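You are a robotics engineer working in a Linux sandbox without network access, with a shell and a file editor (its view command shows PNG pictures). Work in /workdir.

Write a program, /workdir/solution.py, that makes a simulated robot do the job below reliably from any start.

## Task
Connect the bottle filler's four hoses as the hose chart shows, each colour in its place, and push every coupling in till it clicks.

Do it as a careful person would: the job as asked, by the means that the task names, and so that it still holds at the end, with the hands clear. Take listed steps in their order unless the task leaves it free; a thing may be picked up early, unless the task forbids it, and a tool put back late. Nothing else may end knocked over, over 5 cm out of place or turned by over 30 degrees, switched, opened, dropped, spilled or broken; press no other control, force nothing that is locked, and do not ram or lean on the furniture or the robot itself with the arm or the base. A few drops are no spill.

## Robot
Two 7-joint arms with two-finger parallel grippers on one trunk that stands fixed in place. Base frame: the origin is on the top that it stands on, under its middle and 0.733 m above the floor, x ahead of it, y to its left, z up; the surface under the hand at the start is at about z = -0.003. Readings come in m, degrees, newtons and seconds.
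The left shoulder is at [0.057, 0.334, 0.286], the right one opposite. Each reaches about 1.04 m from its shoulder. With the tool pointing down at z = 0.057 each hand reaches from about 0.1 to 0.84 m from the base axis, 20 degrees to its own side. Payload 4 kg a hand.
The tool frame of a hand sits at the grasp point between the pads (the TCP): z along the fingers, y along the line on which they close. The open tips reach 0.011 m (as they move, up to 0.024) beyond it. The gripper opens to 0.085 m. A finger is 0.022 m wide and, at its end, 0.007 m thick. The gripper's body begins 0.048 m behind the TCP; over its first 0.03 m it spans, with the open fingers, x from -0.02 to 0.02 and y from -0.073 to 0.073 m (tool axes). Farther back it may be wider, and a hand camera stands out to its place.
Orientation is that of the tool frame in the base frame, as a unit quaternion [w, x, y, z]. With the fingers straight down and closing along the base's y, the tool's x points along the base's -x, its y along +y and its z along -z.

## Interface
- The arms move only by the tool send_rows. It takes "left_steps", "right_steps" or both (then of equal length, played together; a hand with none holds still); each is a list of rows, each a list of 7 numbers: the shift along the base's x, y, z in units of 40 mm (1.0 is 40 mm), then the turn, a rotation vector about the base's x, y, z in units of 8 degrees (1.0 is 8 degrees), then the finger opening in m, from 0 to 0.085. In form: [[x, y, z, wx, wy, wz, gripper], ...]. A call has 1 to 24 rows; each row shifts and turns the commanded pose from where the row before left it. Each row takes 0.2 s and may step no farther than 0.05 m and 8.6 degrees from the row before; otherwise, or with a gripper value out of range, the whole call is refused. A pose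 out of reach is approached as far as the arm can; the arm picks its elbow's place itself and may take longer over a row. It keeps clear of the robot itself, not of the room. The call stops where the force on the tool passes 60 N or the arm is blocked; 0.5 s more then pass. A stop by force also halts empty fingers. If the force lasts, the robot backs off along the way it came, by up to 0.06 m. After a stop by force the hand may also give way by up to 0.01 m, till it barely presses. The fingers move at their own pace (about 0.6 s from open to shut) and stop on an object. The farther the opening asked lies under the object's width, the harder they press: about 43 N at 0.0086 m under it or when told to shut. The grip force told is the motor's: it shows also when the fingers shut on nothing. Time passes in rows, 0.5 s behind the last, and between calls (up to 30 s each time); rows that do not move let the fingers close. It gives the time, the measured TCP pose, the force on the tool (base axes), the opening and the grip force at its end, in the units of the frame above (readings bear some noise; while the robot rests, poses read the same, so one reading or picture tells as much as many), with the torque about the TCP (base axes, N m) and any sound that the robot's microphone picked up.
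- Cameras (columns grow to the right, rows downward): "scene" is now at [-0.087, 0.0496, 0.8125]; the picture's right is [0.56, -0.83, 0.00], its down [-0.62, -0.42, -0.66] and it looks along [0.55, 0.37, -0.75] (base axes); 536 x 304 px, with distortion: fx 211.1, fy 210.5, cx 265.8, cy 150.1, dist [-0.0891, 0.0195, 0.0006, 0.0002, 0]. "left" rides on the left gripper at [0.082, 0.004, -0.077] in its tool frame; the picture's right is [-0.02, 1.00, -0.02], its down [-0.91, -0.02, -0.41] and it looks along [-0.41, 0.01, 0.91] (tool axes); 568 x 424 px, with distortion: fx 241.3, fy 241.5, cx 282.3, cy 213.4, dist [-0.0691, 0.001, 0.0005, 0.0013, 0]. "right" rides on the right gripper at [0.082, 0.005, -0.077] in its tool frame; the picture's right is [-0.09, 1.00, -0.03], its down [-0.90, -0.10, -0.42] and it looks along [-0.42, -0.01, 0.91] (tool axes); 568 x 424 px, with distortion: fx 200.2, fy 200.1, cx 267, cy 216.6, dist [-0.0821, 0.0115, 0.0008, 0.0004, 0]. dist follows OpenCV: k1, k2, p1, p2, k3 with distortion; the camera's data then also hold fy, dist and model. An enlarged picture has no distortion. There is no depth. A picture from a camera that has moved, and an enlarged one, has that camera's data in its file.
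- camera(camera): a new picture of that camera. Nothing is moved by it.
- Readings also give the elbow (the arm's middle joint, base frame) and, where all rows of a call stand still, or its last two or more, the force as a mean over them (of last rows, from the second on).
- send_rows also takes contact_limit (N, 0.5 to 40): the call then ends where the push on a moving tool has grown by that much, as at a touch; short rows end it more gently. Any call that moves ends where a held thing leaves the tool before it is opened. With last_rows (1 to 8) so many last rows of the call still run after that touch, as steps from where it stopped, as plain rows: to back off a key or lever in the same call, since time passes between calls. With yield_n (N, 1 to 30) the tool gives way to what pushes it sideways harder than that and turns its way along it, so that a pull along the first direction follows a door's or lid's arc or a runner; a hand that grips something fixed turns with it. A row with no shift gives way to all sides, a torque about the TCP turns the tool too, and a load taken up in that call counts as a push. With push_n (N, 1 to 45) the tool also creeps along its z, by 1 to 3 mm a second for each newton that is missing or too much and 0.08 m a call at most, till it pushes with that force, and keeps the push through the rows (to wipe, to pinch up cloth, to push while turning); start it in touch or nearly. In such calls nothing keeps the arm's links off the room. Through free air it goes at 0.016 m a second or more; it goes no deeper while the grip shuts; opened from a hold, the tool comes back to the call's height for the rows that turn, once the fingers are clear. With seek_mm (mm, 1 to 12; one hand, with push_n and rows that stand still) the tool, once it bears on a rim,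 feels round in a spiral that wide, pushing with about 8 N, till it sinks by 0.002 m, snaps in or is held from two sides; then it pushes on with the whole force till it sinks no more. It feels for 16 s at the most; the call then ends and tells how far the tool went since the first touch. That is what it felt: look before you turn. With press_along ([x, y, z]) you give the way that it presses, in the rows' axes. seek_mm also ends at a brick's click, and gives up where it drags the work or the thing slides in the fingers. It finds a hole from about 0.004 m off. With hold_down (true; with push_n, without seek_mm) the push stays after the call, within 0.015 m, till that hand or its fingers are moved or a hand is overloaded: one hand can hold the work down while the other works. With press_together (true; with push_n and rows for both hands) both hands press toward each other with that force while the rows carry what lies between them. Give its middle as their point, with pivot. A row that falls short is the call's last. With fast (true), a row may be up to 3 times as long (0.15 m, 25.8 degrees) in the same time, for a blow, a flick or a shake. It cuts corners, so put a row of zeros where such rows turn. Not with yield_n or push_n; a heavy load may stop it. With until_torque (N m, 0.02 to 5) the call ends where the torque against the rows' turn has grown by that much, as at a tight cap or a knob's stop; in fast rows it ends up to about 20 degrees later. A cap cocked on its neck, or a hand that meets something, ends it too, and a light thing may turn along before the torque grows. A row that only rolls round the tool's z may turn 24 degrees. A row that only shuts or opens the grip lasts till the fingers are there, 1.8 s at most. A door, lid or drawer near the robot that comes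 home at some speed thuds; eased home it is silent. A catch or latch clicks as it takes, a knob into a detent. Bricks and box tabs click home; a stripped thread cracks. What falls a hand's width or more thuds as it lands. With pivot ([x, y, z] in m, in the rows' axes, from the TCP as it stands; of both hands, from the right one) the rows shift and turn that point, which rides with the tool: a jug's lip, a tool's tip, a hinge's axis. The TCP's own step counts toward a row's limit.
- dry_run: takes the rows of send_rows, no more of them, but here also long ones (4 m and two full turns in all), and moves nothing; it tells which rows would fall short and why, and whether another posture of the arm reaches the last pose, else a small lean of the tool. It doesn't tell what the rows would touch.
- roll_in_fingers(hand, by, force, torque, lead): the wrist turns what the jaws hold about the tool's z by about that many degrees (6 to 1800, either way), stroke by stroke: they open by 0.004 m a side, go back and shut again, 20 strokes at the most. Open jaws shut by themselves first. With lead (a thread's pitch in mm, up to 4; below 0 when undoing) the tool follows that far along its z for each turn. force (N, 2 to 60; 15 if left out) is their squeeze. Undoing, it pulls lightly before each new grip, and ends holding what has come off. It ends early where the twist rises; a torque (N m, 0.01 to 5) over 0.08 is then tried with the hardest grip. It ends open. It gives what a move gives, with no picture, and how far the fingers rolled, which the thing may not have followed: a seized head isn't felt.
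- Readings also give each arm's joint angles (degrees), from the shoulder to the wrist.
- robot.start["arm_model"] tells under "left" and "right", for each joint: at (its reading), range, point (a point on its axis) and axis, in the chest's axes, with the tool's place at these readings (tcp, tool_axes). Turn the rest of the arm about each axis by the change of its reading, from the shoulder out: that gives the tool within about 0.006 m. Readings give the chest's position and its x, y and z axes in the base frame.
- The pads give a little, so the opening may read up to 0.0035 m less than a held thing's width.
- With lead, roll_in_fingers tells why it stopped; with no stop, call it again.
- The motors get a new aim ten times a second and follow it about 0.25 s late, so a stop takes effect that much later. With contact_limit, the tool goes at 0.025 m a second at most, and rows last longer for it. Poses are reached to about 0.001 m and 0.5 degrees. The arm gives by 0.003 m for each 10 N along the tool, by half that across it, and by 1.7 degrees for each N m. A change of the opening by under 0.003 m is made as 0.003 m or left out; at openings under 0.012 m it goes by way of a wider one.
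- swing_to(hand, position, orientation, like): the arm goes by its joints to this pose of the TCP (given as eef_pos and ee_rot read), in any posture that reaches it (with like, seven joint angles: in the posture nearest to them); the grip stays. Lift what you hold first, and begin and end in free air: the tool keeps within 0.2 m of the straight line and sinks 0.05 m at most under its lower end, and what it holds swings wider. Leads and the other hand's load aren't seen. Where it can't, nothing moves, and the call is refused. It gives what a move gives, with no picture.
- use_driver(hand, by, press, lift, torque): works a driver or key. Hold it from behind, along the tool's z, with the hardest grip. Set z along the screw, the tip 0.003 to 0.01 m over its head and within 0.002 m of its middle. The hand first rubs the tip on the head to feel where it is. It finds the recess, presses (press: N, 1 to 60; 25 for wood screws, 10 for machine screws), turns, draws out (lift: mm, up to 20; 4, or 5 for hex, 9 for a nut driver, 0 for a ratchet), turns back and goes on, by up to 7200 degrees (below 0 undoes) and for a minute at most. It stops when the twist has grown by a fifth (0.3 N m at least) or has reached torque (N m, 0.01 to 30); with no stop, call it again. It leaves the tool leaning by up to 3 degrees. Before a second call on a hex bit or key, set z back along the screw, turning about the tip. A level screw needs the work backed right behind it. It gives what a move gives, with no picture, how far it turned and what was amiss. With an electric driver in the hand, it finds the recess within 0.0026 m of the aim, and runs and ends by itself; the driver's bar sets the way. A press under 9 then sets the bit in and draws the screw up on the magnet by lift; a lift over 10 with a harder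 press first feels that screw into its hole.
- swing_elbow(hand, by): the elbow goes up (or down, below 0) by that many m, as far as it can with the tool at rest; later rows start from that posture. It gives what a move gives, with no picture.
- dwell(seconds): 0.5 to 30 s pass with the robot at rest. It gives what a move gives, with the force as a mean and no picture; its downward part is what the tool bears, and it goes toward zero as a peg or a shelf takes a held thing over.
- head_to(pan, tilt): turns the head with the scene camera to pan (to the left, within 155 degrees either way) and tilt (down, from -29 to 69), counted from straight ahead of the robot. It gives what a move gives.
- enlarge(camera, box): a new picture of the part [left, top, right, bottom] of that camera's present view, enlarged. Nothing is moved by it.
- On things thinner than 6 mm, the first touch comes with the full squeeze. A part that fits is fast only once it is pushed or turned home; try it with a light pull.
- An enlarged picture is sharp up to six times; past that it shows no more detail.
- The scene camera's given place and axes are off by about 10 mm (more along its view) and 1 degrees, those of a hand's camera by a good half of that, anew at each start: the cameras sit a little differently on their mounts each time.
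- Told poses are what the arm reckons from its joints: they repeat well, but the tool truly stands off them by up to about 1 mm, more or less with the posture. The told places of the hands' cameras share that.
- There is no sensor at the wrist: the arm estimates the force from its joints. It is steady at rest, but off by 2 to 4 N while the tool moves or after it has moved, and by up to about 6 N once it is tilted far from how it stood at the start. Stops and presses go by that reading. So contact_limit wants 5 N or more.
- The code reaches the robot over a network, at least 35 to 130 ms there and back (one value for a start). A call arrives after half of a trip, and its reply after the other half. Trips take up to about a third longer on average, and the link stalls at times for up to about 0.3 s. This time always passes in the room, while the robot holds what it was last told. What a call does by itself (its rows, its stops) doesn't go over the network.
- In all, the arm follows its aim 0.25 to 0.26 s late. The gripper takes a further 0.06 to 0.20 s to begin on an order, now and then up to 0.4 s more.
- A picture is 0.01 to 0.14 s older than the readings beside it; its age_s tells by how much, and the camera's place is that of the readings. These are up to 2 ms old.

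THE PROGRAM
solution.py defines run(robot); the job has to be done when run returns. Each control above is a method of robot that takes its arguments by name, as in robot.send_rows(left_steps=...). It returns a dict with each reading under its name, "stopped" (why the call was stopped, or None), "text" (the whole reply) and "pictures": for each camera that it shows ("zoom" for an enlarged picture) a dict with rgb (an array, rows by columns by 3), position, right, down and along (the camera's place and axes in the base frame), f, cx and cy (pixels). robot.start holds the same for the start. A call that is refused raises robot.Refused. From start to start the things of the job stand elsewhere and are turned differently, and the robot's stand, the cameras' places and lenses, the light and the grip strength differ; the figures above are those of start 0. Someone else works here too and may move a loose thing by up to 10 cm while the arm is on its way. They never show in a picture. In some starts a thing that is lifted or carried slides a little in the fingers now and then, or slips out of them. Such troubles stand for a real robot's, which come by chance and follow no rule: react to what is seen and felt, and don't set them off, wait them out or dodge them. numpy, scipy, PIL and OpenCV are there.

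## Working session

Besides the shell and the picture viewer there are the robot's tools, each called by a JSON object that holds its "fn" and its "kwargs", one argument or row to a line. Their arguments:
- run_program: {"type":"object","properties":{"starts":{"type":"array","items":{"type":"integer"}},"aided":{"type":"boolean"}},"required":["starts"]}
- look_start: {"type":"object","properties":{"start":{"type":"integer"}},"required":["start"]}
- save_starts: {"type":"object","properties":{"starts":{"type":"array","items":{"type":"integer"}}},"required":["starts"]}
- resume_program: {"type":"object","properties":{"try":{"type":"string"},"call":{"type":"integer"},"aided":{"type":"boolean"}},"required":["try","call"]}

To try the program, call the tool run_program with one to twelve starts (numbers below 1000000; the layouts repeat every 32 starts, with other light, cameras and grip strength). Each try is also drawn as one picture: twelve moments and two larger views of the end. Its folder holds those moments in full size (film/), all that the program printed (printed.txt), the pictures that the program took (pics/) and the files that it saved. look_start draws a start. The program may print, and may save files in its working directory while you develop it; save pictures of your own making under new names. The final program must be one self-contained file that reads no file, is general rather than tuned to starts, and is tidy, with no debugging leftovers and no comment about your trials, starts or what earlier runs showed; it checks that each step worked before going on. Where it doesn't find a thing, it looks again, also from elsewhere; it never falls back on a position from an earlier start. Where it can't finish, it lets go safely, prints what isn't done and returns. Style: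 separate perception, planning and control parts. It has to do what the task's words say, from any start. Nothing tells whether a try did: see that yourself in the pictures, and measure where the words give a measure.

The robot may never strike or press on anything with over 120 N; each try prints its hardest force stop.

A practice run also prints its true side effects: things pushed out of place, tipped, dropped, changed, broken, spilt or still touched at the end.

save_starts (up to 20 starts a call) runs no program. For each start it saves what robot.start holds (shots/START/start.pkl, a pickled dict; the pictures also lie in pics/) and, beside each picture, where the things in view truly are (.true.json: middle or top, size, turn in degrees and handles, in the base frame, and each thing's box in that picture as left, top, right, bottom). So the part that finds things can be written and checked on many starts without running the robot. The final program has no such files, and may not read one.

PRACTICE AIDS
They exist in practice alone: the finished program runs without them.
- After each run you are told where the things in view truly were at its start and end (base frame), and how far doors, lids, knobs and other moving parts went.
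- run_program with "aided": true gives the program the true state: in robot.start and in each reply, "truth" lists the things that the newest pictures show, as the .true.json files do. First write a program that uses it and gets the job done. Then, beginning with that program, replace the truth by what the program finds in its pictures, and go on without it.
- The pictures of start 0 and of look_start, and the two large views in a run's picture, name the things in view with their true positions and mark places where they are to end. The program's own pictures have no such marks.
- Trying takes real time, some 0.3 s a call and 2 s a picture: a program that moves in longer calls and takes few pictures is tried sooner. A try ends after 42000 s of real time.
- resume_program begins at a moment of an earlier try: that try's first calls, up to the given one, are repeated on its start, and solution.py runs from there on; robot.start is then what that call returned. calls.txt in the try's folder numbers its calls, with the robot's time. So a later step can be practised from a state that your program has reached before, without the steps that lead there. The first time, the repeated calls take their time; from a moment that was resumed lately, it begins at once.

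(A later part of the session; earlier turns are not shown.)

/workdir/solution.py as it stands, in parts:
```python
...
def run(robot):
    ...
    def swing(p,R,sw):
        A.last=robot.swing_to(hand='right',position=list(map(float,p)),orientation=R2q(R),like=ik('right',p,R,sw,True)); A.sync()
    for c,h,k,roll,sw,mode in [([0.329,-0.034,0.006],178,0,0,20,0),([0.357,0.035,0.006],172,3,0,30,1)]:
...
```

```bash
cd /workdir; mkdir -p src
cat > src/a_geometry.py <<'E'
"""Connects the bottle filler's four hoses as the hose chart shows.

The file has five parts: geometry, perception (pictures to places), planning (places to
poses), control (poses to robot calls) and the job itself, which ties them together.
"""
import itertools
from dataclasses import dataclass, field, replace

import cv2
import numpy as np
from scipy import ndimage
from scipy.optimize import least_squares
from scipy.spatial import cKDTree
from scipy.spatial.transform import Rotation

# ======================================================================================
# Geometry
# ======================================================================================

UP = np.array([0.0, 0.0, 1.0])


def unit(vector):
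    vector = np.asarray(vector, float)
    return vector / np.maximum(np.linalg.norm(vector, axis=-1, keepdims=True), 1e-12)


def length(vector):
    return np.linalg.norm(vector, axis=-1)


def wrap(degrees):
    return (degrees + 180.0) % 360.0 - 180.0


def turn(axis, degrees):
    return Rotation.from_rotvec(unit(axis) * np.radians(degrees)).as_matrix()


def turn_between(first, second):
    """The rotation vector, in degrees, that takes one set of axes to another."""
    return Rotation.from_matrix(second @ first.T).as_rotvec(degrees=True)


def heading_of(direction):
    return float(np.degrees(np.arctan2(direction[1], direction[0])))


def level_direction(heading):
    return np.array([np.cos(np.radians(heading)), np.sin(np.radians(heading)), 0.0])


def tool_axes(ahead, tilt, roll=0.0):
    """Axes of a tool whose fingers straddle the direction `ahead`, with its camera behind.

    At no tilt the fingers point down across that direction; tilt swings them forward
    along it, and roll turns the whole hand about it.
    """
    above = turn(ahead, roll) @ unit(UP - ahead * ahead[2])
    sin, cos = np.sin(np.radians(tilt)), np.cos(np.radians(tilt))
    x, z = -ahead * cos - above * sin, ahead * sin - above * cos
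    return np.column_stack([x, np.cross(z, x), z])


@dataclass
class Pose:
    """A frame: its origin and its axes (as columns) in the parent frame."""
    at: np.ndarray
    axes: np.ndarray

    def outward(self, points):
        return np.asarray(points) @ self.axes.T + self.at

    def inward(self, points):
        return (np.asarray(points) - self.at) @ self.axes

    def carry(self, child):
        return Pose(self.outward(child.at), self.axes @ child.axes)

    def inverse(self):
        return Pose(-self.at @ self.axes, self.axes.T)

    def shifted(self, by):
        return Pose(self.at + by, self.axes)

    def toward(self, other, share):
        spin = Rotation.from_rotvec(turn_between(self.axes, other.axes) * share, degrees=True)
        return Pose(self.at + (other.at - self.at) * share, spin.as_matrix() @ self.axes)


E
cat > src/d_kinematics.py <<'E'
# ======================================================================================
# Planning: the arms' reach
# ======================================================================================

class Kinematics:
    """Closed-form reach of one arm, taken as shoulder, elbow and wrist ball joints."""

    SWIVELS = np.arange(-20.0, 90.0, 7.0)
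    STRAIGHTEST_ELBOW = 15.0
    LOWEST_ELBOW = 0.22

    def __init__(self, side, start):
        model = start["arm_model"][side]
        points = np.array(model["point"])
        self.sign = 1.0 if side == "left" else -1.0
        self.shoulder = np.array([*points[0, :2], points[1, 2]]) + start["chest position"]
        self.upper = length(points[3] - points[1])
        self.fore = length(points[5] - points[3])
        self.hand = length(np.array(model["tcp"]) - points[5])
        self.limits = np.array(model["range"])
        self.limits[3, 0] = self.STRAIGHTEST_ELBOW
        # Bent this way, the wrist's roll range is centred on the way the sockets face.
        self.wrist_bend = self.sign
        self.easy_swivel = 10.0 if side == "left" else 45.0

    def solve(self, poses):
        """Joint angles [pose, swivel, joint] and the room left to their limits [pose, swivel]."""
        axes = np.array([pose.axes for pose in poses])
        reach = np.array([pose.at for pose in poses]) - self.hand * axes[:, :, 2] - self.shoulder
        wanted = length(reach)[:, None, None]
        span = np.clip(wanted, 0.12, self.upper + self.fore - 1e-4)
        line = unit(reach)[:, None]
        above = unit(UP - line * line[..., 2:])
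        swivel = np.radians(self.SWIVELS)[None, :, None]
        along = (self.upper ** 2 - self.fore ** 2 + span ** 2) / (2 * span)
        elbow = along * line + np.sqrt(self.upper ** 2 - along ** 2) * (
            np.cos(swivel) * above + np.sin(swivel) * self.sign * np.cross(above, line))

        frame = np.broadcast_to(np.eye(3), elbow.shape + (3,))
        angles = []
        for link, bend in ((elbow, 1), (span * line - elbow, 1),
                           (axes[:, None, :, 2] + 0 * elbow, self.wrist_bend)):
            local = np.einsum("psij,psi->psj", frame, unit(link))
            pair = np.stack([np.arctan2(bend * local[..., 1], bend * local[..., 0]),
                             bend * np.arccos(np.clip(local[..., 2], -1, 1))], -1)
            frame = frame @ Rotation.from_euler("ZY", pair.reshape(-1, 2)).as_matrix().reshape(frame.shape)
            angles += [self.sign * pair[..., 0], pair[..., 1]]
        local = np.einsum("psij,pi->psj", frame, -axes[:, :, 0])
        angles.append(self.sign * np.arctan2(local[..., 1], local[..., 0]))
        joints = np.degrees(np.stack(angles, -1)) * [-1, 1, 1, 1, 1, 1, 1]

        room = np.minimum(joints - self.limits[:, 0], self.limits[:, 1] - joints).min(-1)
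        room -= 1000 * np.maximum(wanted - span, 0)[..., 0]
        return joints, np.minimum(room, 300 * (elbow[..., 2] + self.shoulder[2] - self.LOWEST_ELBOW))

    def posture(self, poses):
        """The best posture at the first pose for going on through the others.

        Gives the joint angles and the least room, in degrees, to a joint's limit on the way.
        """
        joints, room = self.solve(poses)
        best = room[-1]
        for step in range(len(poses) - 2, -1, -1):
            jump = np.abs(joints[step][:, None] - joints[step + 1][None]).max(-1)
            near = np.abs(self.SWIVELS[:, None] - self.SWIVELS) < 15
            best = np.minimum(room[step], np.where(near & (jump < 60), best, -90).max(1))
        pick = np.argmax(np.minimum(best, 25) - 0.05 * np.abs(self.SWIVELS - self.easy_swivel))
        return joints[0, pick], best[pick]


E
cat > src/b_view.py <<'E'
# ======================================================================================
# Perception: pictures
# ======================================================================================

def camera_pose(picture):
    axes = np.column_stack([picture["right"], picture["down"], picture["along"]])
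    return Pose(np.array(picture["position"], float), Rotation.from_matrix(axes).as_matrix())


def mount_error(values):
    """A camera's true frame within its told one, from a shift and a rotation vector."""
    return Pose(np.array(values[:3], float), Rotation.from_rotvec(values[3:6]).as_matrix())


@dataclass
class View:
    """An enlarged picture with its pinhole camera."""
    rgb: np.ndarray
    camera: Pose
    focal: float
    centre: np.ndarray

    @classmethod
    def of(cls, picture):
        return cls(np.asarray(picture["rgb"]), camera_pose(picture), float(picture["f"]),
                   np.array([picture["cx"], picture["cy"]], float))

    def corrected(self, error):
        return replace(self, camera=self.camera.carry(error))

    def project(self, points):
        local = self.camera.inward(points)
        return self.centre + self.focal * local[..., :2] / np.maximum(local[..., 2:], 1e-4)

    def rays(self, pixels):
        flat = (np.asarray(pixels, float) - self.centre) / self.focal
        return unit(np.concatenate([flat, np.ones_like(flat[..., :1])], -1) @ self.camera.axes.T)

    def shows(self, points, border=0.0):
        pixels = self.project(points)
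        size = np.array(self.rgb.shape[1::-1]) - 1
        return np.all((pixels >= border) & (pixels <= size - border), -1)

    def sample(self, image, points):
        return sample_pixels(image, self.project(points))


def sample_pixels(image, pixels):
    """A one-channel image's values at sub-pixel places."""
    return ndimage.map_coordinates(image, [pixels[..., 1], pixels[..., 0]], output=np.float32,
                                   order=1, mode="nearest")


E
cat > src/g_control.py <<'E'
# ======================================================================================
# Control
# ======================================================================================

class Hand:
    """One arm with its gripper and camera."""

    ROW_SHIFT, ROW_TURN, MOST_ROWS = 0.04, 8.0, 24
    OPEN = 0.085

    def __init__(self, robot, side):
        self.robot, self.side = robot, side
        self.kinematics = Kinematics(side, robot.start)
        self.opening = self.OPEN
        self.sounds = []
        self.reading = robot.start
        self.aim = self.pose
        self.lens = robot.start["pictures"][side]
        self.told_mount = self.pose.inverse().carry(camera_pose(self.lens))
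        self.camera_error = mount_error(np.zeros(6))

    @property
    def pose(self):
        w, x, y, z = self.reading[f"{self.side}_ee_rot"]
        return Pose(np.array(self.reading[f"{self.side}_eef_pos"], float),
                    Rotation.from_quat([x, y, z, w]).as_matrix())

    @property
    def width(self):
        return self.reading[f"{self.side}_width"]

    @property
    def joints(self):
        return np.array(self.reading[f"{self.side}_joint angles"])

    @property
    def force(self):
        return np.array(self.reading.get(f"{self.side}_mean force", self.reading[f"{self.side}_force"]))

    def _note(self, reply, aim=None):
        self.reading = reply
        self.aim = self.pose if aim is None or reply["stopped"] else aim
        if reply.get("heard"):
            self.sounds.append(str(reply["heard"]))
        return not reply["stopped"]

    def _rows(self, poses, step, swing):
        rows, last = [], self.aim
        for pose in poses:
            shift, spin = pose.at - last.at, turn_between(last.axes, pose.axes)
            count = max(1, int(np.ceil(max(length(shift) / step, length(spin) / swing))))
            row = np.concatenate([shift / self.ROW_SHIFT, spin / self.ROW_TURN]) / count
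            rows += [row.tolist() + [self.opening]] * count
            last = pose
        return rows

    def _still(self, count):
        return [[0.0] * 6 + [self.opening]] * count

    def _send(self, rows, **options):
        return self.robot.send_rows(**{f"{self.side}_steps": rows}, **options)

    def can_follow(self, poses):
        """Whether the arm, from its present posture, reaches these poses one after another."""
        reply = self.robot.dry_run(**{f"{self.side}_steps": self._rows(poses, 4.0, 180.0)})
        return "fall short" not in reply["text"]

    def follow(self, poses, step=0.04, swing=8.0, settle=1, **options):
        """Goes straight from pose to pose; tells whether nothing stopped the arm."""
        self.aim = self.pose
        rows = self._rows(poses, step, swing) + self._still(settle)
        for first in range(0, len(rows), self.MOST_ROWS):
            if not self._note(self._send(rows[first:first + self.MOST_ROWS], **options)):
                return False
        return True

    def swing(self, pose, joints):
        x, y, z, w = Rotation.from_matrix(pose.axes).as_quat().tolist()
        try:
            return self._note(self.robot.swing_to(hand=self.side, position=pose.at.tolist(),
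                                                  orientation=[w, x, y, z], like=joints.tolist()))
        except self.robot.Refused:
            return False

    def travel(self, pose, onward=()):
        """Goes through free air to a pose, in a posture that suits the poses after it."""
        joints, room = self.kinematics.posture([pose, *onward])
        if room > 0 and self.swing(pose, joints):
            return self.follow([pose])
        return self.can_follow([pose]) and self.follow([pose], settle=2)

    def look(self, points, tiles=1):
        """Enlarged pictures, side by side, of the part of the view that holds these points."""
        lens = self.lens
        local = self.pose.carry(self.told_mount).carry(self.camera_error).inward(points)
        flat = np.clip(local[:, :2] / np.maximum(local[:, 2:], 0.01), -1.4, 1.4)
        square = (flat ** 2).sum(1, keepdims=True)
        k1, k2 = lens.get("dist", (0.0, 0.0))[:2]
        pixels = flat * (1 + k1 * square + k2 * square ** 2) * lens["f"] + [lens["cx"], lens["cy"]]
        size = np.array(np.shape(lens["rgb"])[1::-1])
        middle = (pixels.min(0) + pixels.max(0)) / 2
        half = np.maximum(np.ptp(pixels, axis=0) / 2, [size[0] * tiles / 12, size[1] / 12])
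        low = np.clip(middle - half, 0, size - size // 6 * [tiles, 1])
        high = np.clip(middle + half, low + size // 6 * [tiles, 1], size)
        cuts = np.linspace(low[0], high[0], tiles + 1)
        views = []
        for left, right in zip(cuts, cuts[1:]):
            box = [max(left - 10, low[0]), low[1], min(right + 10, high[0]), high[1]]
            reply = self.robot.enlarge(camera=self.side, box=[int(round(edge)) for edge in box])
            views.append(View.of(reply["pictures"]["zoom"]).corrected(self.camera_error))
        return views


E
cat > dev/collect.py <<'E'
import pickle, sys
SU=np.array([0,.104,.1665,.240,.294,.3475,.424,.4945])
def box(lo,hi,n=4): return np.array(list(itertools.product(*[np.linspace(a,b,n) for a,b in zip(lo,hi)])))
def run(robot):
    sys.stdout=open('log.txt','w',buffering=1)
    D={'truth':{}}
    def tr(r):
        for t in r.get('truth',[]): D['truth'][(t['name'],tuple(np.round(t['centre'],2)))]=t
    tr(robot.start)
    H={s:Hand(robot,s) for s in ('left','right')}
    def go(h,pose,tag):
        ok=h.travel(pose); print(tag,ok,round(h.kinematics.posture([pose])[1]),h.kinematics.posture([pose])[0].round(),h.joints.round(),h.reading['time'],(1000*(h.pose.at-pose.at)).round(1)); return ok
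    def park(h): go(h,Pose(np.array([0.36,0.30*h.kinematics.sign,0.56]),tool_axes(level_direction(30 if h.side=='left' else 60),20)),'park')
    def cam(h,at,axes): return Pose(at-axes@h.told_mount.at,axes)
    park(H['left']); h=H['right']
    go(h,Pose(np.array([0.5,-0.27,0.30]),tool_axes(level_direction(90),45)),'over')
    D['over']=h.look(box([0.15,-0.12,0.03],[0.95,0.55,0.09]),2)
    ch=[t for t in D['truth'].values() if t['name']=='hose chart'][0]
    A=turn(UP,ch['yaw']); z=np.median([t['centre'][2] for t in D['truth'].values() if 'coupling' in t['name']])-0.008
    o=np.array(ch['centre'])+A@[-0.243,-0.277,0]; o[2]=z; row=Pose(o,A); D['row']=(o,A)
    if o[1]>0.3:
        go(h,Pose(np.array([0.4,-0.35,0.35]),tool_axes(level_direction(90),20)),'park'); h=H['left']
    D['side']=h.side; D['cal']=[]
    go(h,cam(h,row.outward([0.245,-0.22,0.32]),A@tool_axes(level_direction(90),58,-10)),'chart')
    D['chart']=h.look(row.outward(box([-0.03,0.27,0.13],[0.52,0.28,0.36]))); D['cal']+=h.look(row.outward(box([-0.04,-0.02,0.03],[0.54,0.02,0.08])),2)
    for u,head,tilt,roll,c in [(0.06,120,30,0,[0.17,-0.2,0.23]),(0.08,90,15,-20,[0.0,-0.18,0.24]),(0.14,50,35,0,[0.02,-0.2,0.23]),(0.2,135,25,-10,[0.28,-0.2,0.24]),(0.3,90,40,-10,[0.28,-0.22,0.2]),(0.38,45,35,0,[0.27,-0.2,0.23]),(0.43,80,25,-30,[0.36,-0.19,0.22])]:
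        if go(h,cam(h,row.outward(c),A@tool_axes(level_direction(head),tilt,roll)),'cal'):
            D['cal']+=h.look(row.outward(box([u-0.13,-0.02,0.03],[u+0.13,0.02,0.08])))
    D['survey']=[]
    for c,head,tilt,roll in [([0.40,-0.30,0.38],90,15,-5),([0.24,-0.12,0.38],90,-5,-5),([0.08,-0.30,0.38],90,15,-5)]:
        if go(h,cam(h,row.outward(c),A@tool_axes(level_direction(head),tilt,roll)),'survey'):
            D['survey'].append(h.look(row.outward(box([-0.15,-0.40,0.0],[0.70,0.0,0.06])),2))
    tr(robot.camera(camera=h.side))
    D['close']=[]
    for col in ['yellow','blue']:
        C=[t for t in D['truth'].values() if t['name']==col+' hose coupling']; c=np.array(min(C,key=lambda t:abs(t['centre'][0]-0.5))['centre'])
        E=np.array([t['corners'] for t in D['truth'].values() if t['name']==col+' hose'][0]); d=unit(c-E[np.argmin(length(E-c))]); V=[]
        for off,tilt,roll in [([-0.09,-0.07,0.19],15,-15),([0.0,-0.14,0.18],25,-5),([0.07,-0.06,0.19],15,0)]:
            if go(h,cam(h,c+A@off,A@tool_axes(level_direction(90),tilt,roll)),'close'): V+=h.look(box(c-0.05,c+0.05))
        D['close'].append((col,c,d,V))
    def plain(x):
        if isinstance(x,View): return dict(rgb=x.rgb,position=x.camera.at,right=x.camera.axes[:,0],down=x.camera.axes[:,1],along=x.camera.axes[:,2],f=x.focal,cx=x.centre[0],cy=x.centre[1])
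        if isinstance(x,(list,tuple)): return [plain(y) for y in x]
        return x
    pickle.dump({k:plain(v) for k,v in D.items()},open('data.pkl','wb'))
E
cat src/a_geometry.py src/b_view.py src/d_kinematics.py src/g_control.py dev/collect.py > solution.py
python3 - <<'E'
from solution import *
st=pickle.load(open('shots/0/start.pkl','rb'))
class R: start=st
for s in ['left','right']:
    h=Hand(R,s); j,r=h.kinematics.solve([h.pose]); print(h.joints); print(j[0,[3,4,6]].round(),r[0].round()); print(h.kinematics.posture([Pose(np.array([0.36,0.30,0.56]),tool_axes(level_direction(30),20))]))
E
```

```text
[-40.1  19.8 -80.5  81.8  19.6  94.4 141.7]
[[ 11.   6.  -7.  83.   1.  91. 162.]
 [-21.   7. -45.  83.   5.  91. 157.]
 [-42.  14. -77.  83.  14.  93. 147.]] [-3.  2.  7. 13. 18. 23. 24. 22. 21. 18. 16. 13. 10.  7.  3. -0.]
(array([142.83953318,  11.14401049, 139.27818567,  69.28458946,
         3.90052377, 102.47615918, 147.31440912]), np.float64(14.523840816156977))
[ 37.8  10.4  -0.4  77.9   0.   91.7 141.8]
[[  35.   10.   -4.   78. -179.  -92.  -39.]
 [  16.   11.  -28.   78. -175.  -92.  -44.]
 [  -5.   17.  -61.   78. -165.  -94.  -54.]] [ 8.  4. -1. -4.  0.  5. 10. 14. 19. 18. 15. 12.  9.  6.  3. -1.]
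(array([  69.39406738,   46.75445884,  -43.52111401,    1.91007063,
       -123.19495213, -115.79085421,  -32.99225856]), np.float64(-112.06666036306716))
```

{"fn": "run_program", "kwargs": {
  "starts": [128,150,157],
  "aided": true
}}

```text
start 128: the program ran to its end; ended at 112 s after 63 calls; force stops 0; side effects: none; picture: runs/013_start128/film.png
truly, at the start (base frame, m): red hose middle [0.508, -0.047, 0.002]; red hose coupling middle [0.329, -0.034, 0.006], turned 90.0 degrees; red hose coupling middle [0.688, -0.066, 0.006], turned -96.0 degrees; blue hose middle [0.538, 0.018, 0.002]; blue hose coupling middle [0.357, 0.035, 0.006], turned 82.0 degrees; blue hose coupling middle [0.718, 0.025, 0.006], turned -86.0 degrees; yellow hose middle [0.698, 0.161, 0.003]; yellow hose coupling middle [0.517, 0.151, 0.005], turned -89.0 degrees; yellow hose coupling middle [0.878, 0.185, 0.005], turned 98.0 degrees; green hose middle [0.412, 0.109, 0.002]; green hose coupling middle [0.232, 0.089, 0.006], turned -84.0 degrees; green hose coupling middle [0.593, 0.119, 0.006], turned 92.0 degrees; hose chart middle [0.514, 0.464, 0.261], turned 0.0 degrees; small empty bottle middle [0.659, 0.33, 0.051], turned 172.0 degrees
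truly, at the end (base frame, m): red hose middle [0.508, -0.047, 0.002]; red hose coupling middle [0.329, -0.034, 0.006], turned 90.0 degrees; red hose coupling middle [0.688, -0.066, 0.006], turned -96.0 degrees; blue hose middle [0.538, 0.018, 0.002]; blue hose coupling middle [0.357, 0.035, 0.006], turned 82.0 degrees; blue hose coupling middle [0.718, 0.025, 0.006], turned -86.0 degrees; yellow hose middle [0.698, 0.161, 0.003]; yellow hose coupling middle [0.517, 0.151, 0.005], turned -89.0 degrees; yellow hose coupling middle [0.878, 0.185, 0.005], turned 98.0 degrees; green hose middle [0.412, 0.109, 0.002]; green hose coupling middle [0.232, 0.089, 0.006], turned -84.0 degrees; green hose coupling middle [0.593, 0.119, 0.006], turned 92.0 degrees; small empty bottle middle [0.659, 0.33, 0.051], turned 172.0 degrees; hose chart middle [0.514, 0.464, 0.261], turned 0.0 degrees; small empty bottle middle [0.803, 0.307, 0.051], turned -163.0 degrees

start 150: the program ran to its end; ended at 103 s after 61 calls; force stops 0; side effects: none; picture: runs/013_start150/film.png
truly, at the start (base frame, m): red hose middle [0.58, -0.268, -0.004]; red hose coupling middle [0.404, -0.26, -0.002], turned 73.0 degrees; red hose coupling middle [0.759, -0.257, -0.002], turned -86.0 degrees; blue hose middle [0.488, -0.185, -0.005]; blue hose coupling middle [0.314, -0.142, -0.002], turned -114.0 degrees; blue hose coupling middle [0.661, -0.227, -0.002], turned 81.0 degrees; yellow hose middle [0.512, -0.224, 0.002]; yellow hose coupling middle [0.346, -0.288, -0.001], turned -39.0 degrees; yellow hose coupling middle [0.682, -0.17, -0.002], turned 103.0 degrees; green hose middle [0.585, -0.136, -0.005]; green hose coupling middle [0.407, -0.131, -0.002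], turned -91.0 degrees; hose chart middle [0.619, 0.24, 0.245], turned -4.0 degrees; small empty bottle middle [0.742, 0.023, 0.044], turned 145.0 degrees
truly, at the end (base frame, m): red hose middle [0.58, -0.268, -0.004]; red hose coupling middle [0.404, -0.26, -0.002], turned 73.0 degrees; red hose coupling middle [0.759, -0.257, -0.002], turned -86.0 degrees; blue hose middle [0.488, -0.185, -0.005]; blue hose coupling middle [0.314, -0.142, -0.002], turned -114.0 degrees; blue hose coupling middle [0.661, -0.227, -0.002], turned 81.0 degrees; yellow hose middle [0.512, -0.224, 0.002]; yellow hose coupling middle [0.346, -0.288, -0.001], turned -39.0 degrees; yellow hose coupling middle [0.682, -0.17, -0.002], turned 103.0 degrees; green hose middle [0.585, -0.136, -0.005]; green hose coupling middle [0.407, -0.131, -0.002], turned -91.0 degrees; green hose coupling middle [0.763, -0.145, -0.002], turned 89.0 degrees; small empty bottle middle [0.742, 0.023, 0.044], turned 145.0 degrees; small empty bottle middle [0.805, 0.11, 0.044], turned 123.0 degrees; stove wick middle [1.043, -0.235, 0.024], turned 157.0 degrees; narrow flame sleeve middle [1.049, -0.145, 0.039], turned 160.0 degrees

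start 157: the program ran to its end; ended at 111 s after 62 calls; force stops 0; side effects: none; picture: runs/013_start157/film.png
truly, at the start (base frame, m): red hose middle [0.445, 0.201, 0.004]; red hose coupling middle [0.279, 0.263, 0.002], turned 56.0 degrees; red hose coupling middle [0.618, 0.17, 0.003], turned -80.0 degrees; blue hose middle [0.571, 0.173, 0.0]; blue hose coupling middle [0.394, 0.198, 0.003], turned 35.0 degrees; blue hose coupling middle [0.748, 0.178, 0.002], turned -82.0 degrees; yellow hose middle [0.477, 0.311, 0.0]; yellow hose coupling middle [0.304, 0.344, 0.002], turned 76.0 degrees; yellow hose coupling middle [0.644, 0.25, 0.003], turned -98.0 degrees; green hose middle [0.524, 0.264, -0.001]; green hose coupling middle [0.351, 0.215, 0.003], turned 118.0 degrees; green hose coupling middle [0.696, 0.313, 0.002], turned -74.0 degrees; hose chart middle [0.494, 0.667, 0.246], turned 6.0 degrees; small empty bottle middle [0.707, 0.541, 0.049], turned 151.0 degrees; small empty bottle middle [0.788, 0.49, 0.049], turned -142.0 degrees
truly, at the end (base frame, m): red hose middle [0.445, 0.201, 0.004]; red hose coupling middle [0.279, 0.263, 0.002], turned 56.0 degrees; red hose coupling middle [0.618, 0.17, 0.003], turned -80.0 degrees; blue hose middle [0.571, 0.173, 0.0]; blue hose coupling middle [0.394, 0.198, 0.003], turned 35.0 degrees; blue hose coupling middle [0.748, 0.178, 0.002], turned -82.0 degrees; yellow hose middle [0.477, 0.311, 0.0]; yellow hose coupling middle [0.304, 0.344, 0.002], turned 76.0 degrees; yellow hose coupling middle [0.644, 0.25, 0.003], turned -98.0 degrees; green hose middle [0.524, 0.264, -0.001]; green hose coupling middle [0.351, 0.215, 0.003], turned 118.0 degrees; green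 hose coupling middle [0.696, 0.313, 0.002], turned -74.0 degrees; small empty bottle middle [0.707, 0.541, 0.049], turned 151.0 degrees; small empty bottle middle [0.788, 0.49, 0.049], turned -142.0 degrees; hose chart middle [0.494, 0.667, 0.246], turned 6.0 degrees
```

```bash
cd /workdir && ls && ls src dev runs && wc -l src/* dev/*
```

```text
dev
pics
runs
sheet.py
shots
solution.py
src
start0
tmp
dev:
base0.py
collect.py
jac0.py
kin0.py
tri0.py

runs:
002_start1
004_start0
006_start0
007_start0
008_start0
009_start0
010_start0
010_start32
010_start64
011_start0
011_start32
012_start128
012_start32
012_start64
012_start96
013_start128
013_start150
013_start157

src:
a_geometry.py
b_view.py
d_kinematics.py
g_control.py
   90 src/a_geometry.py
   53 src/b_view.py
   70 src/d_kinematics.py
  113 src/g_control.py
   27 dev/base0.py
   45 dev/collect.py
    9 dev/jac0.py
   17 dev/kin0.py
   42 dev/tri0.py
  466 total
```

```bash
cd /workdir && cat src/a_geometry.py src/b_view.py src/d_kinematics.py src/g_control.py
```

```text
"""Connects the bottle filler's four hoses as the hose chart shows.

The file has five parts: geometry, perception (pictures to places), planning (places to
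poses), control (poses to robot calls) and the job itself, which ties them together.
"""
import itertools
from dataclasses import dataclass, field, replace

import cv2
import numpy as np
from scipy import ndimage
from scipy.optimize import least_squares
from scipy.spatial import cKDTree
from scipy.spatial.transform import Rotation

# ======================================================================================
# Geometry
# ======================================================================================

UP = np.array([0.0, 0.0, 1.0])


def unit(vector):
    vector = np.asarray(vector, float)
    return vector / np.maximum(np.linalg.norm(vector, axis=-1, keepdims=True), 1e-12)


def length(vector):
    return np.linalg.norm(vector, axis=-1)


def wrap(degrees):
    return (degrees + 180.0) % 360.0 - 180.0


def turn(axis, degrees):
    return Rotation.from_rotvec(unit(axis) * np.radians(degrees)).as_matrix()


def turn_between(first, second):
    """The rotation vector, in degrees, that takes one set of axes to another."""
    return Rotation.from_matrix(second @ first.T).as_rotvec(degrees=True)


def heading_of(direction):
    return float(np.degrees(np.arctan2(direction[1], direction[0])))


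def level_direction(heading):
    return np.array([np.cos(np.radians(heading)), np.sin(np.radians(heading)), 0.0])


def tool_axes(ahead, tilt, roll=0.0):
    """Axes of a tool whose fingers straddle the direction `ahead`, with its camera behind.

    At no tilt the fingers point down across that direction; tilt swings them forward
    along it, and roll turns the whole hand about it.
    """
    above = turn(ahead, roll) @ unit(UP - ahead * ahead[2])
    sin, cos = np.sin(np.radians(tilt)), np.cos(np.radians(tilt))
    x, z = -ahead * cos - above * sin, ahead * sin - above * cos
    return np.column_stack([x, np.cross(z, x), z])


@dataclass
class Pose:
    """A frame: its origin and its axes (as columns) in the parent frame."""
    at: np.ndarray
    axes: np.ndarray

    def outward(self, points):
        return np.asarray(points) @ self.axes.T + self.at

    def inward(self, points):
        return (np.asarray(points) - self.at) @ self.axes

    def carry(self, child):
        return Pose(self.outward(child.at), self.axes @ child.axes)

    def inverse(self):
        return Pose(-self.at @ self.axes, self.axes.T)

    def shifted(self, by):
        return Pose(self.at + by, self.axes)

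    def toward(self, other, share):
        spin = Rotation.from_rotvec(turn_between(self.axes, other.axes) * share, degrees=True)
        return Pose(self.at + (other.at - self.at) * share, spin.as_matrix() @ self.axes)


# ======================================================================================
# Perception: pictures
# ======================================================================================

def camera_pose(picture):
    axes = np.column_stack([picture["right"], picture["down"], picture["along"]])
    return Pose(np.array(picture["position"], float), Rotation.from_matrix(axes).as_matrix())


def mount_error(values):
    """A camera's true frame within its told one, from a shift and a rotation vector."""
    return Pose(np.array(values[:3], float), Rotation.from_rotvec(values[3:6]).as_matrix())


@dataclass
class View:
    """An enlarged picture with its pinhole camera."""
    rgb: np.ndarray
    camera: Pose
    focal: float
    centre: np.ndarray

    @classmethod
    def of(cls, picture):
        return cls(np.asarray(picture["rgb"]), camera_pose(picture), float(picture["f"]),
                   np.array([picture["cx"], picture["cy"]], float))

    def corrected(self, error):
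        return replace(self, camera=self.camera.carry(error))

    def project(self, points):
        local = self.camera.inward(points)
        return self.centre + self.focal * local[..., :2] / np.maximum(local[..., 2:], 1e-4)

    def rays(self, pixels):
        flat = (np.asarray(pixels, float) - self.centre) / self.focal
        return unit(np.concatenate([flat, np.ones_like(flat[..., :1])], -1) @ self.camera.axes.T)

    def shows(self, points, border=0.0):
        pixels = self.project(points)
        size = np.array(self.rgb.shape[1::-1]) - 1
        return np.all((pixels >= border) & (pixels <= size - border), -1)

    def sample(self, image, points):
        return sample_pixels(image, self.project(points))


def sample_pixels(image, pixels):
    """A one-channel image's values at sub-pixel places."""
    return ndimage.map_coordinates(image, [pixels[..., 1], pixels[..., 0]], output=np.float32,
                                   order=1, mode="nearest")


# ======================================================================================
# Planning: the arms' reach
# ======================================================================================

class Kinematics:
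    """Closed-form reach of one arm, taken as shoulder, elbow and wrist ball joints."""

    SWIVELS = np.arange(-20.0, 90.0, 7.0)
    STRAIGHTEST_ELBOW = 15.0
    LOWEST_ELBOW = 0.22

    def __init__(self, side, start):
        model = start["arm_model"][side]
        points = np.array(model["point"])
        self.sign = 1.0 if side == "left" else -1.0
        self.shoulder = np.array([*points[0, :2], points[1, 2]]) + start["chest position"]
        self.upper = length(points[3] - points[1])
        self.fore = length(points[5] - points[3])
        self.hand = length(np.array(model["tcp"]) - points[5])
        self.limits = np.array(model["range"])
        self.limits[3, 0] = self.STRAIGHTEST_ELBOW
        # Bent this way, the wrist's roll range is centred on the way the sockets face.
        self.wrist_bend = self.sign
        self.easy_swivel = 10.0 if side == "left" else 45.0

    def solve(self, poses):
        """Joint angles [pose, swivel, joint] and the room left to their limits [pose, swivel]."""
        axes = np.array([pose.axes for pose in poses])
        reach = np.array([pose.at for pose in poses]) - self.hand * axes[:, :, 2] - self.shoulder
        wanted = length(reach)[:, None, None]
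        span = np.clip(wanted, 0.12, self.upper + self.fore - 1e-4)
        line = unit(reach)[:, None]
        above = unit(UP - line * line[..., 2:])
        swivel = np.radians(self.SWIVELS)[None, :, None]
        along = (self.upper ** 2 - self.fore ** 2 + span ** 2) / (2 * span)
        elbow = along * line + np.sqrt(self.upper ** 2 - along ** 2) * (
            np.cos(swivel) * above + np.sin(swivel) * self.sign * np.cross(above, line))

        frame = np.broadcast_to(np.eye(3), elbow.shape + (3,))
        angles = []
        for link, bend in ((elbow, 1), (span * line - elbow, 1),
                           (axes[:, None, :, 2] + 0 * elbow, self.wrist_bend)):
            local = np.einsum("psij,psi->psj", frame, unit(link))
            pair = np.stack([np.arctan2(bend * local[..., 1], bend * local[..., 0]),
                             bend * np.arccos(np.clip(local[..., 2], -1, 1))], -1)
            frame = frame @ Rotation.from_euler("ZY", pair.reshape(-1, 2)).as_matrix().reshape(frame.shape)
            angles += [self.sign * pair[..., 0], pair[..., 1]]
        local = np.einsum("psij,pi->psj", frame, -axes[:, :, 0])
        angles.append(self.sign * np.arctan2(local[..., 1], local[..., 0]))
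        joints = np.degrees(np.stack(angles, -1)) * [-1, 1, 1, 1, 1, 1, 1]

        room = np.minimum(joints - self.limits[:, 0], self.limits[:, 1] - joints).min(-1)
        room -= 1000 * np.maximum(wanted - span, 0)[..., 0]
        return joints, np.minimum(room, 300 * (elbow[..., 2] + self.shoulder[2] - self.LOWEST_ELBOW))

    def posture(self, poses):
        """The best posture at the first pose for going on through the others.

        Gives the joint angles and the least room, in degrees, to a joint's limit on the way.
        """
        joints, room = self.solve(poses)
        best = room[-1]
        for step in range(len(poses) - 2, -1, -1):
            jump = np.abs(joints[step][:, None] - joints[step + 1][None]).max(-1)
            near = np.abs(self.SWIVELS[:, None] - self.SWIVELS) < 15
            best = np.minimum(room[step], np.where(near & (jump < 60), best, -90).max(1))
        pick = np.argmax(np.minimum(best, 25) - 0.05 * np.abs(self.SWIVELS - self.easy_swivel))
        return joints[0, pick], best[pick]


# ======================================================================================
# Control
# ======================================================================================

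class Hand:
    """One arm with its gripper and camera."""

    ROW_SHIFT, ROW_TURN, MOST_ROWS = 0.04, 8.0, 24
    OPEN = 0.085

    def __init__(self, robot, side):
        self.robot, self.side = robot, side
        self.kinematics = Kinematics(side, robot.start)
        self.opening = self.OPEN
        self.sounds = []
        self.reading = robot.start
        self.aim = self.pose
        self.lens = robot.start["pictures"][side]
        self.told_mount = self.pose.inverse().carry(camera_pose(self.lens))
        self.camera_error = mount_error(np.zeros(6))

    @property
    def pose(self):
        w, x, y, z = self.reading[f"{self.side}_ee_rot"]
        return Pose(np.array(self.reading[f"{self.side}_eef_pos"], float),
                    Rotation.from_quat([x, y, z, w]).as_matrix())

    @property
    def width(self):
        return self.reading[f"{self.side}_width"]

    @property
    def joints(self):
        return np.array(self.reading[f"{self.side}_joint angles"])

    @property
    def force(self):
        return np.array(self.reading.get(f"{self.side}_mean force", self.reading[f"{self.side}_force"]))

    def _note(self, reply, aim=None):
        self.reading = reply
        self.aim = self.pose if aim is None or reply["stopped"] else aim
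        if reply.get("heard"):
            self.sounds.append(str(reply["heard"]))
        return not reply["stopped"]

    def _rows(self, poses, step, swing):
        rows, last = [], self.aim
        for pose in poses:
            shift, spin = pose.at - last.at, turn_between(last.axes, pose.axes)
            count = max(1, int(np.ceil(max(length(shift) / step, length(spin) / swing))))
            row = np.concatenate([shift / self.ROW_SHIFT, spin / self.ROW_TURN]) / count
            rows += [row.tolist() + [self.opening]] * count
            last = pose
        return rows

    def _still(self, count):
        return [[0.0] * 6 + [self.opening]] * count

    def _send(self, rows, **options):
        return self.robot.send_rows(**{f"{self.side}_steps": rows}, **options)

    def can_follow(self, poses):
        """Whether the arm, from its present posture, reaches these poses one after another."""
        reply = self.robot.dry_run(**{f"{self.side}_steps": self._rows(poses, 4.0, 180.0)})
        return "fall short" not in reply["text"]

    def follow(self, poses, step=0.04, swing=8.0, settle=1, **options):
        """Goes straight from pose to pose; tells whether nothing stopped the arm."""
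        self.aim = self.pose
        rows = self._rows(poses, step, swing) + self._still(settle)
        for first in range(0, len(rows), self.MOST_ROWS):
            if not self._note(self._send(rows[first:first + self.MOST_ROWS], **options)):
                return False
        return True

    def swing(self, pose, joints):
        x, y, z, w = Rotation.from_matrix(pose.axes).as_quat().tolist()
        try:
            return self._note(self.robot.swing_to(hand=self.side, position=pose.at.tolist(),
                                                  orientation=[w, x, y, z], like=joints.tolist()))
        except self.robot.Refused:
            return False

    def travel(self, pose, onward=()):
        """Goes through free air to a pose, in a posture that suits the poses after it."""
        joints, room = self.kinematics.posture([pose, *onward])
        if room > 0 and self.swing(pose, joints):
            return self.follow([pose])
        return self.can_follow([pose]) and self.follow([pose], settle=2)

    def look(self, points, tiles=1):
        """Enlarged pictures, side by side, of the part of the view that holds these points."""
        lens = self.lens
        local = self.pose.carry(self.told_mount).carry(self.camera_error).inward(points)
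        flat = np.clip(local[:, :2] / np.maximum(local[:, 2:], 0.01), -1.4, 1.4)
        square = (flat ** 2).sum(1, keepdims=True)
        k1, k2 = lens.get("dist", (0.0, 0.0))[:2]
        pixels = flat * (1 + k1 * square + k2 * square ** 2) * lens["f"] + [lens["cx"], lens["cy"]]
        size = np.array(np.shape(lens["rgb"])[1::-1])
        middle = (pixels.min(0) + pixels.max(0)) / 2
        half = np.maximum(np.ptp(pixels, axis=0) / 2, [size[0] * tiles / 12, size[1] / 12])
        low = np.clip(middle - half, 0, size - size // 6 * [tiles, 1])
        high = np.clip(middle + half, low + size // 6 * [tiles, 1], size)
        cuts = np.linspace(low[0], high[0], tiles + 1)
        views = []
        for left, right in zip(cuts, cuts[1:]):
            box = [max(left - 10, low[0]), low[1], min(right + 10, high[0]), high[1]]
            reply = self.robot.enlarge(camera=self.side, box=[int(round(edge)) for edge in box])
            views.append(View.of(reply["pictures"]["zoom"]).corrected(self.camera_error))
        return views
```

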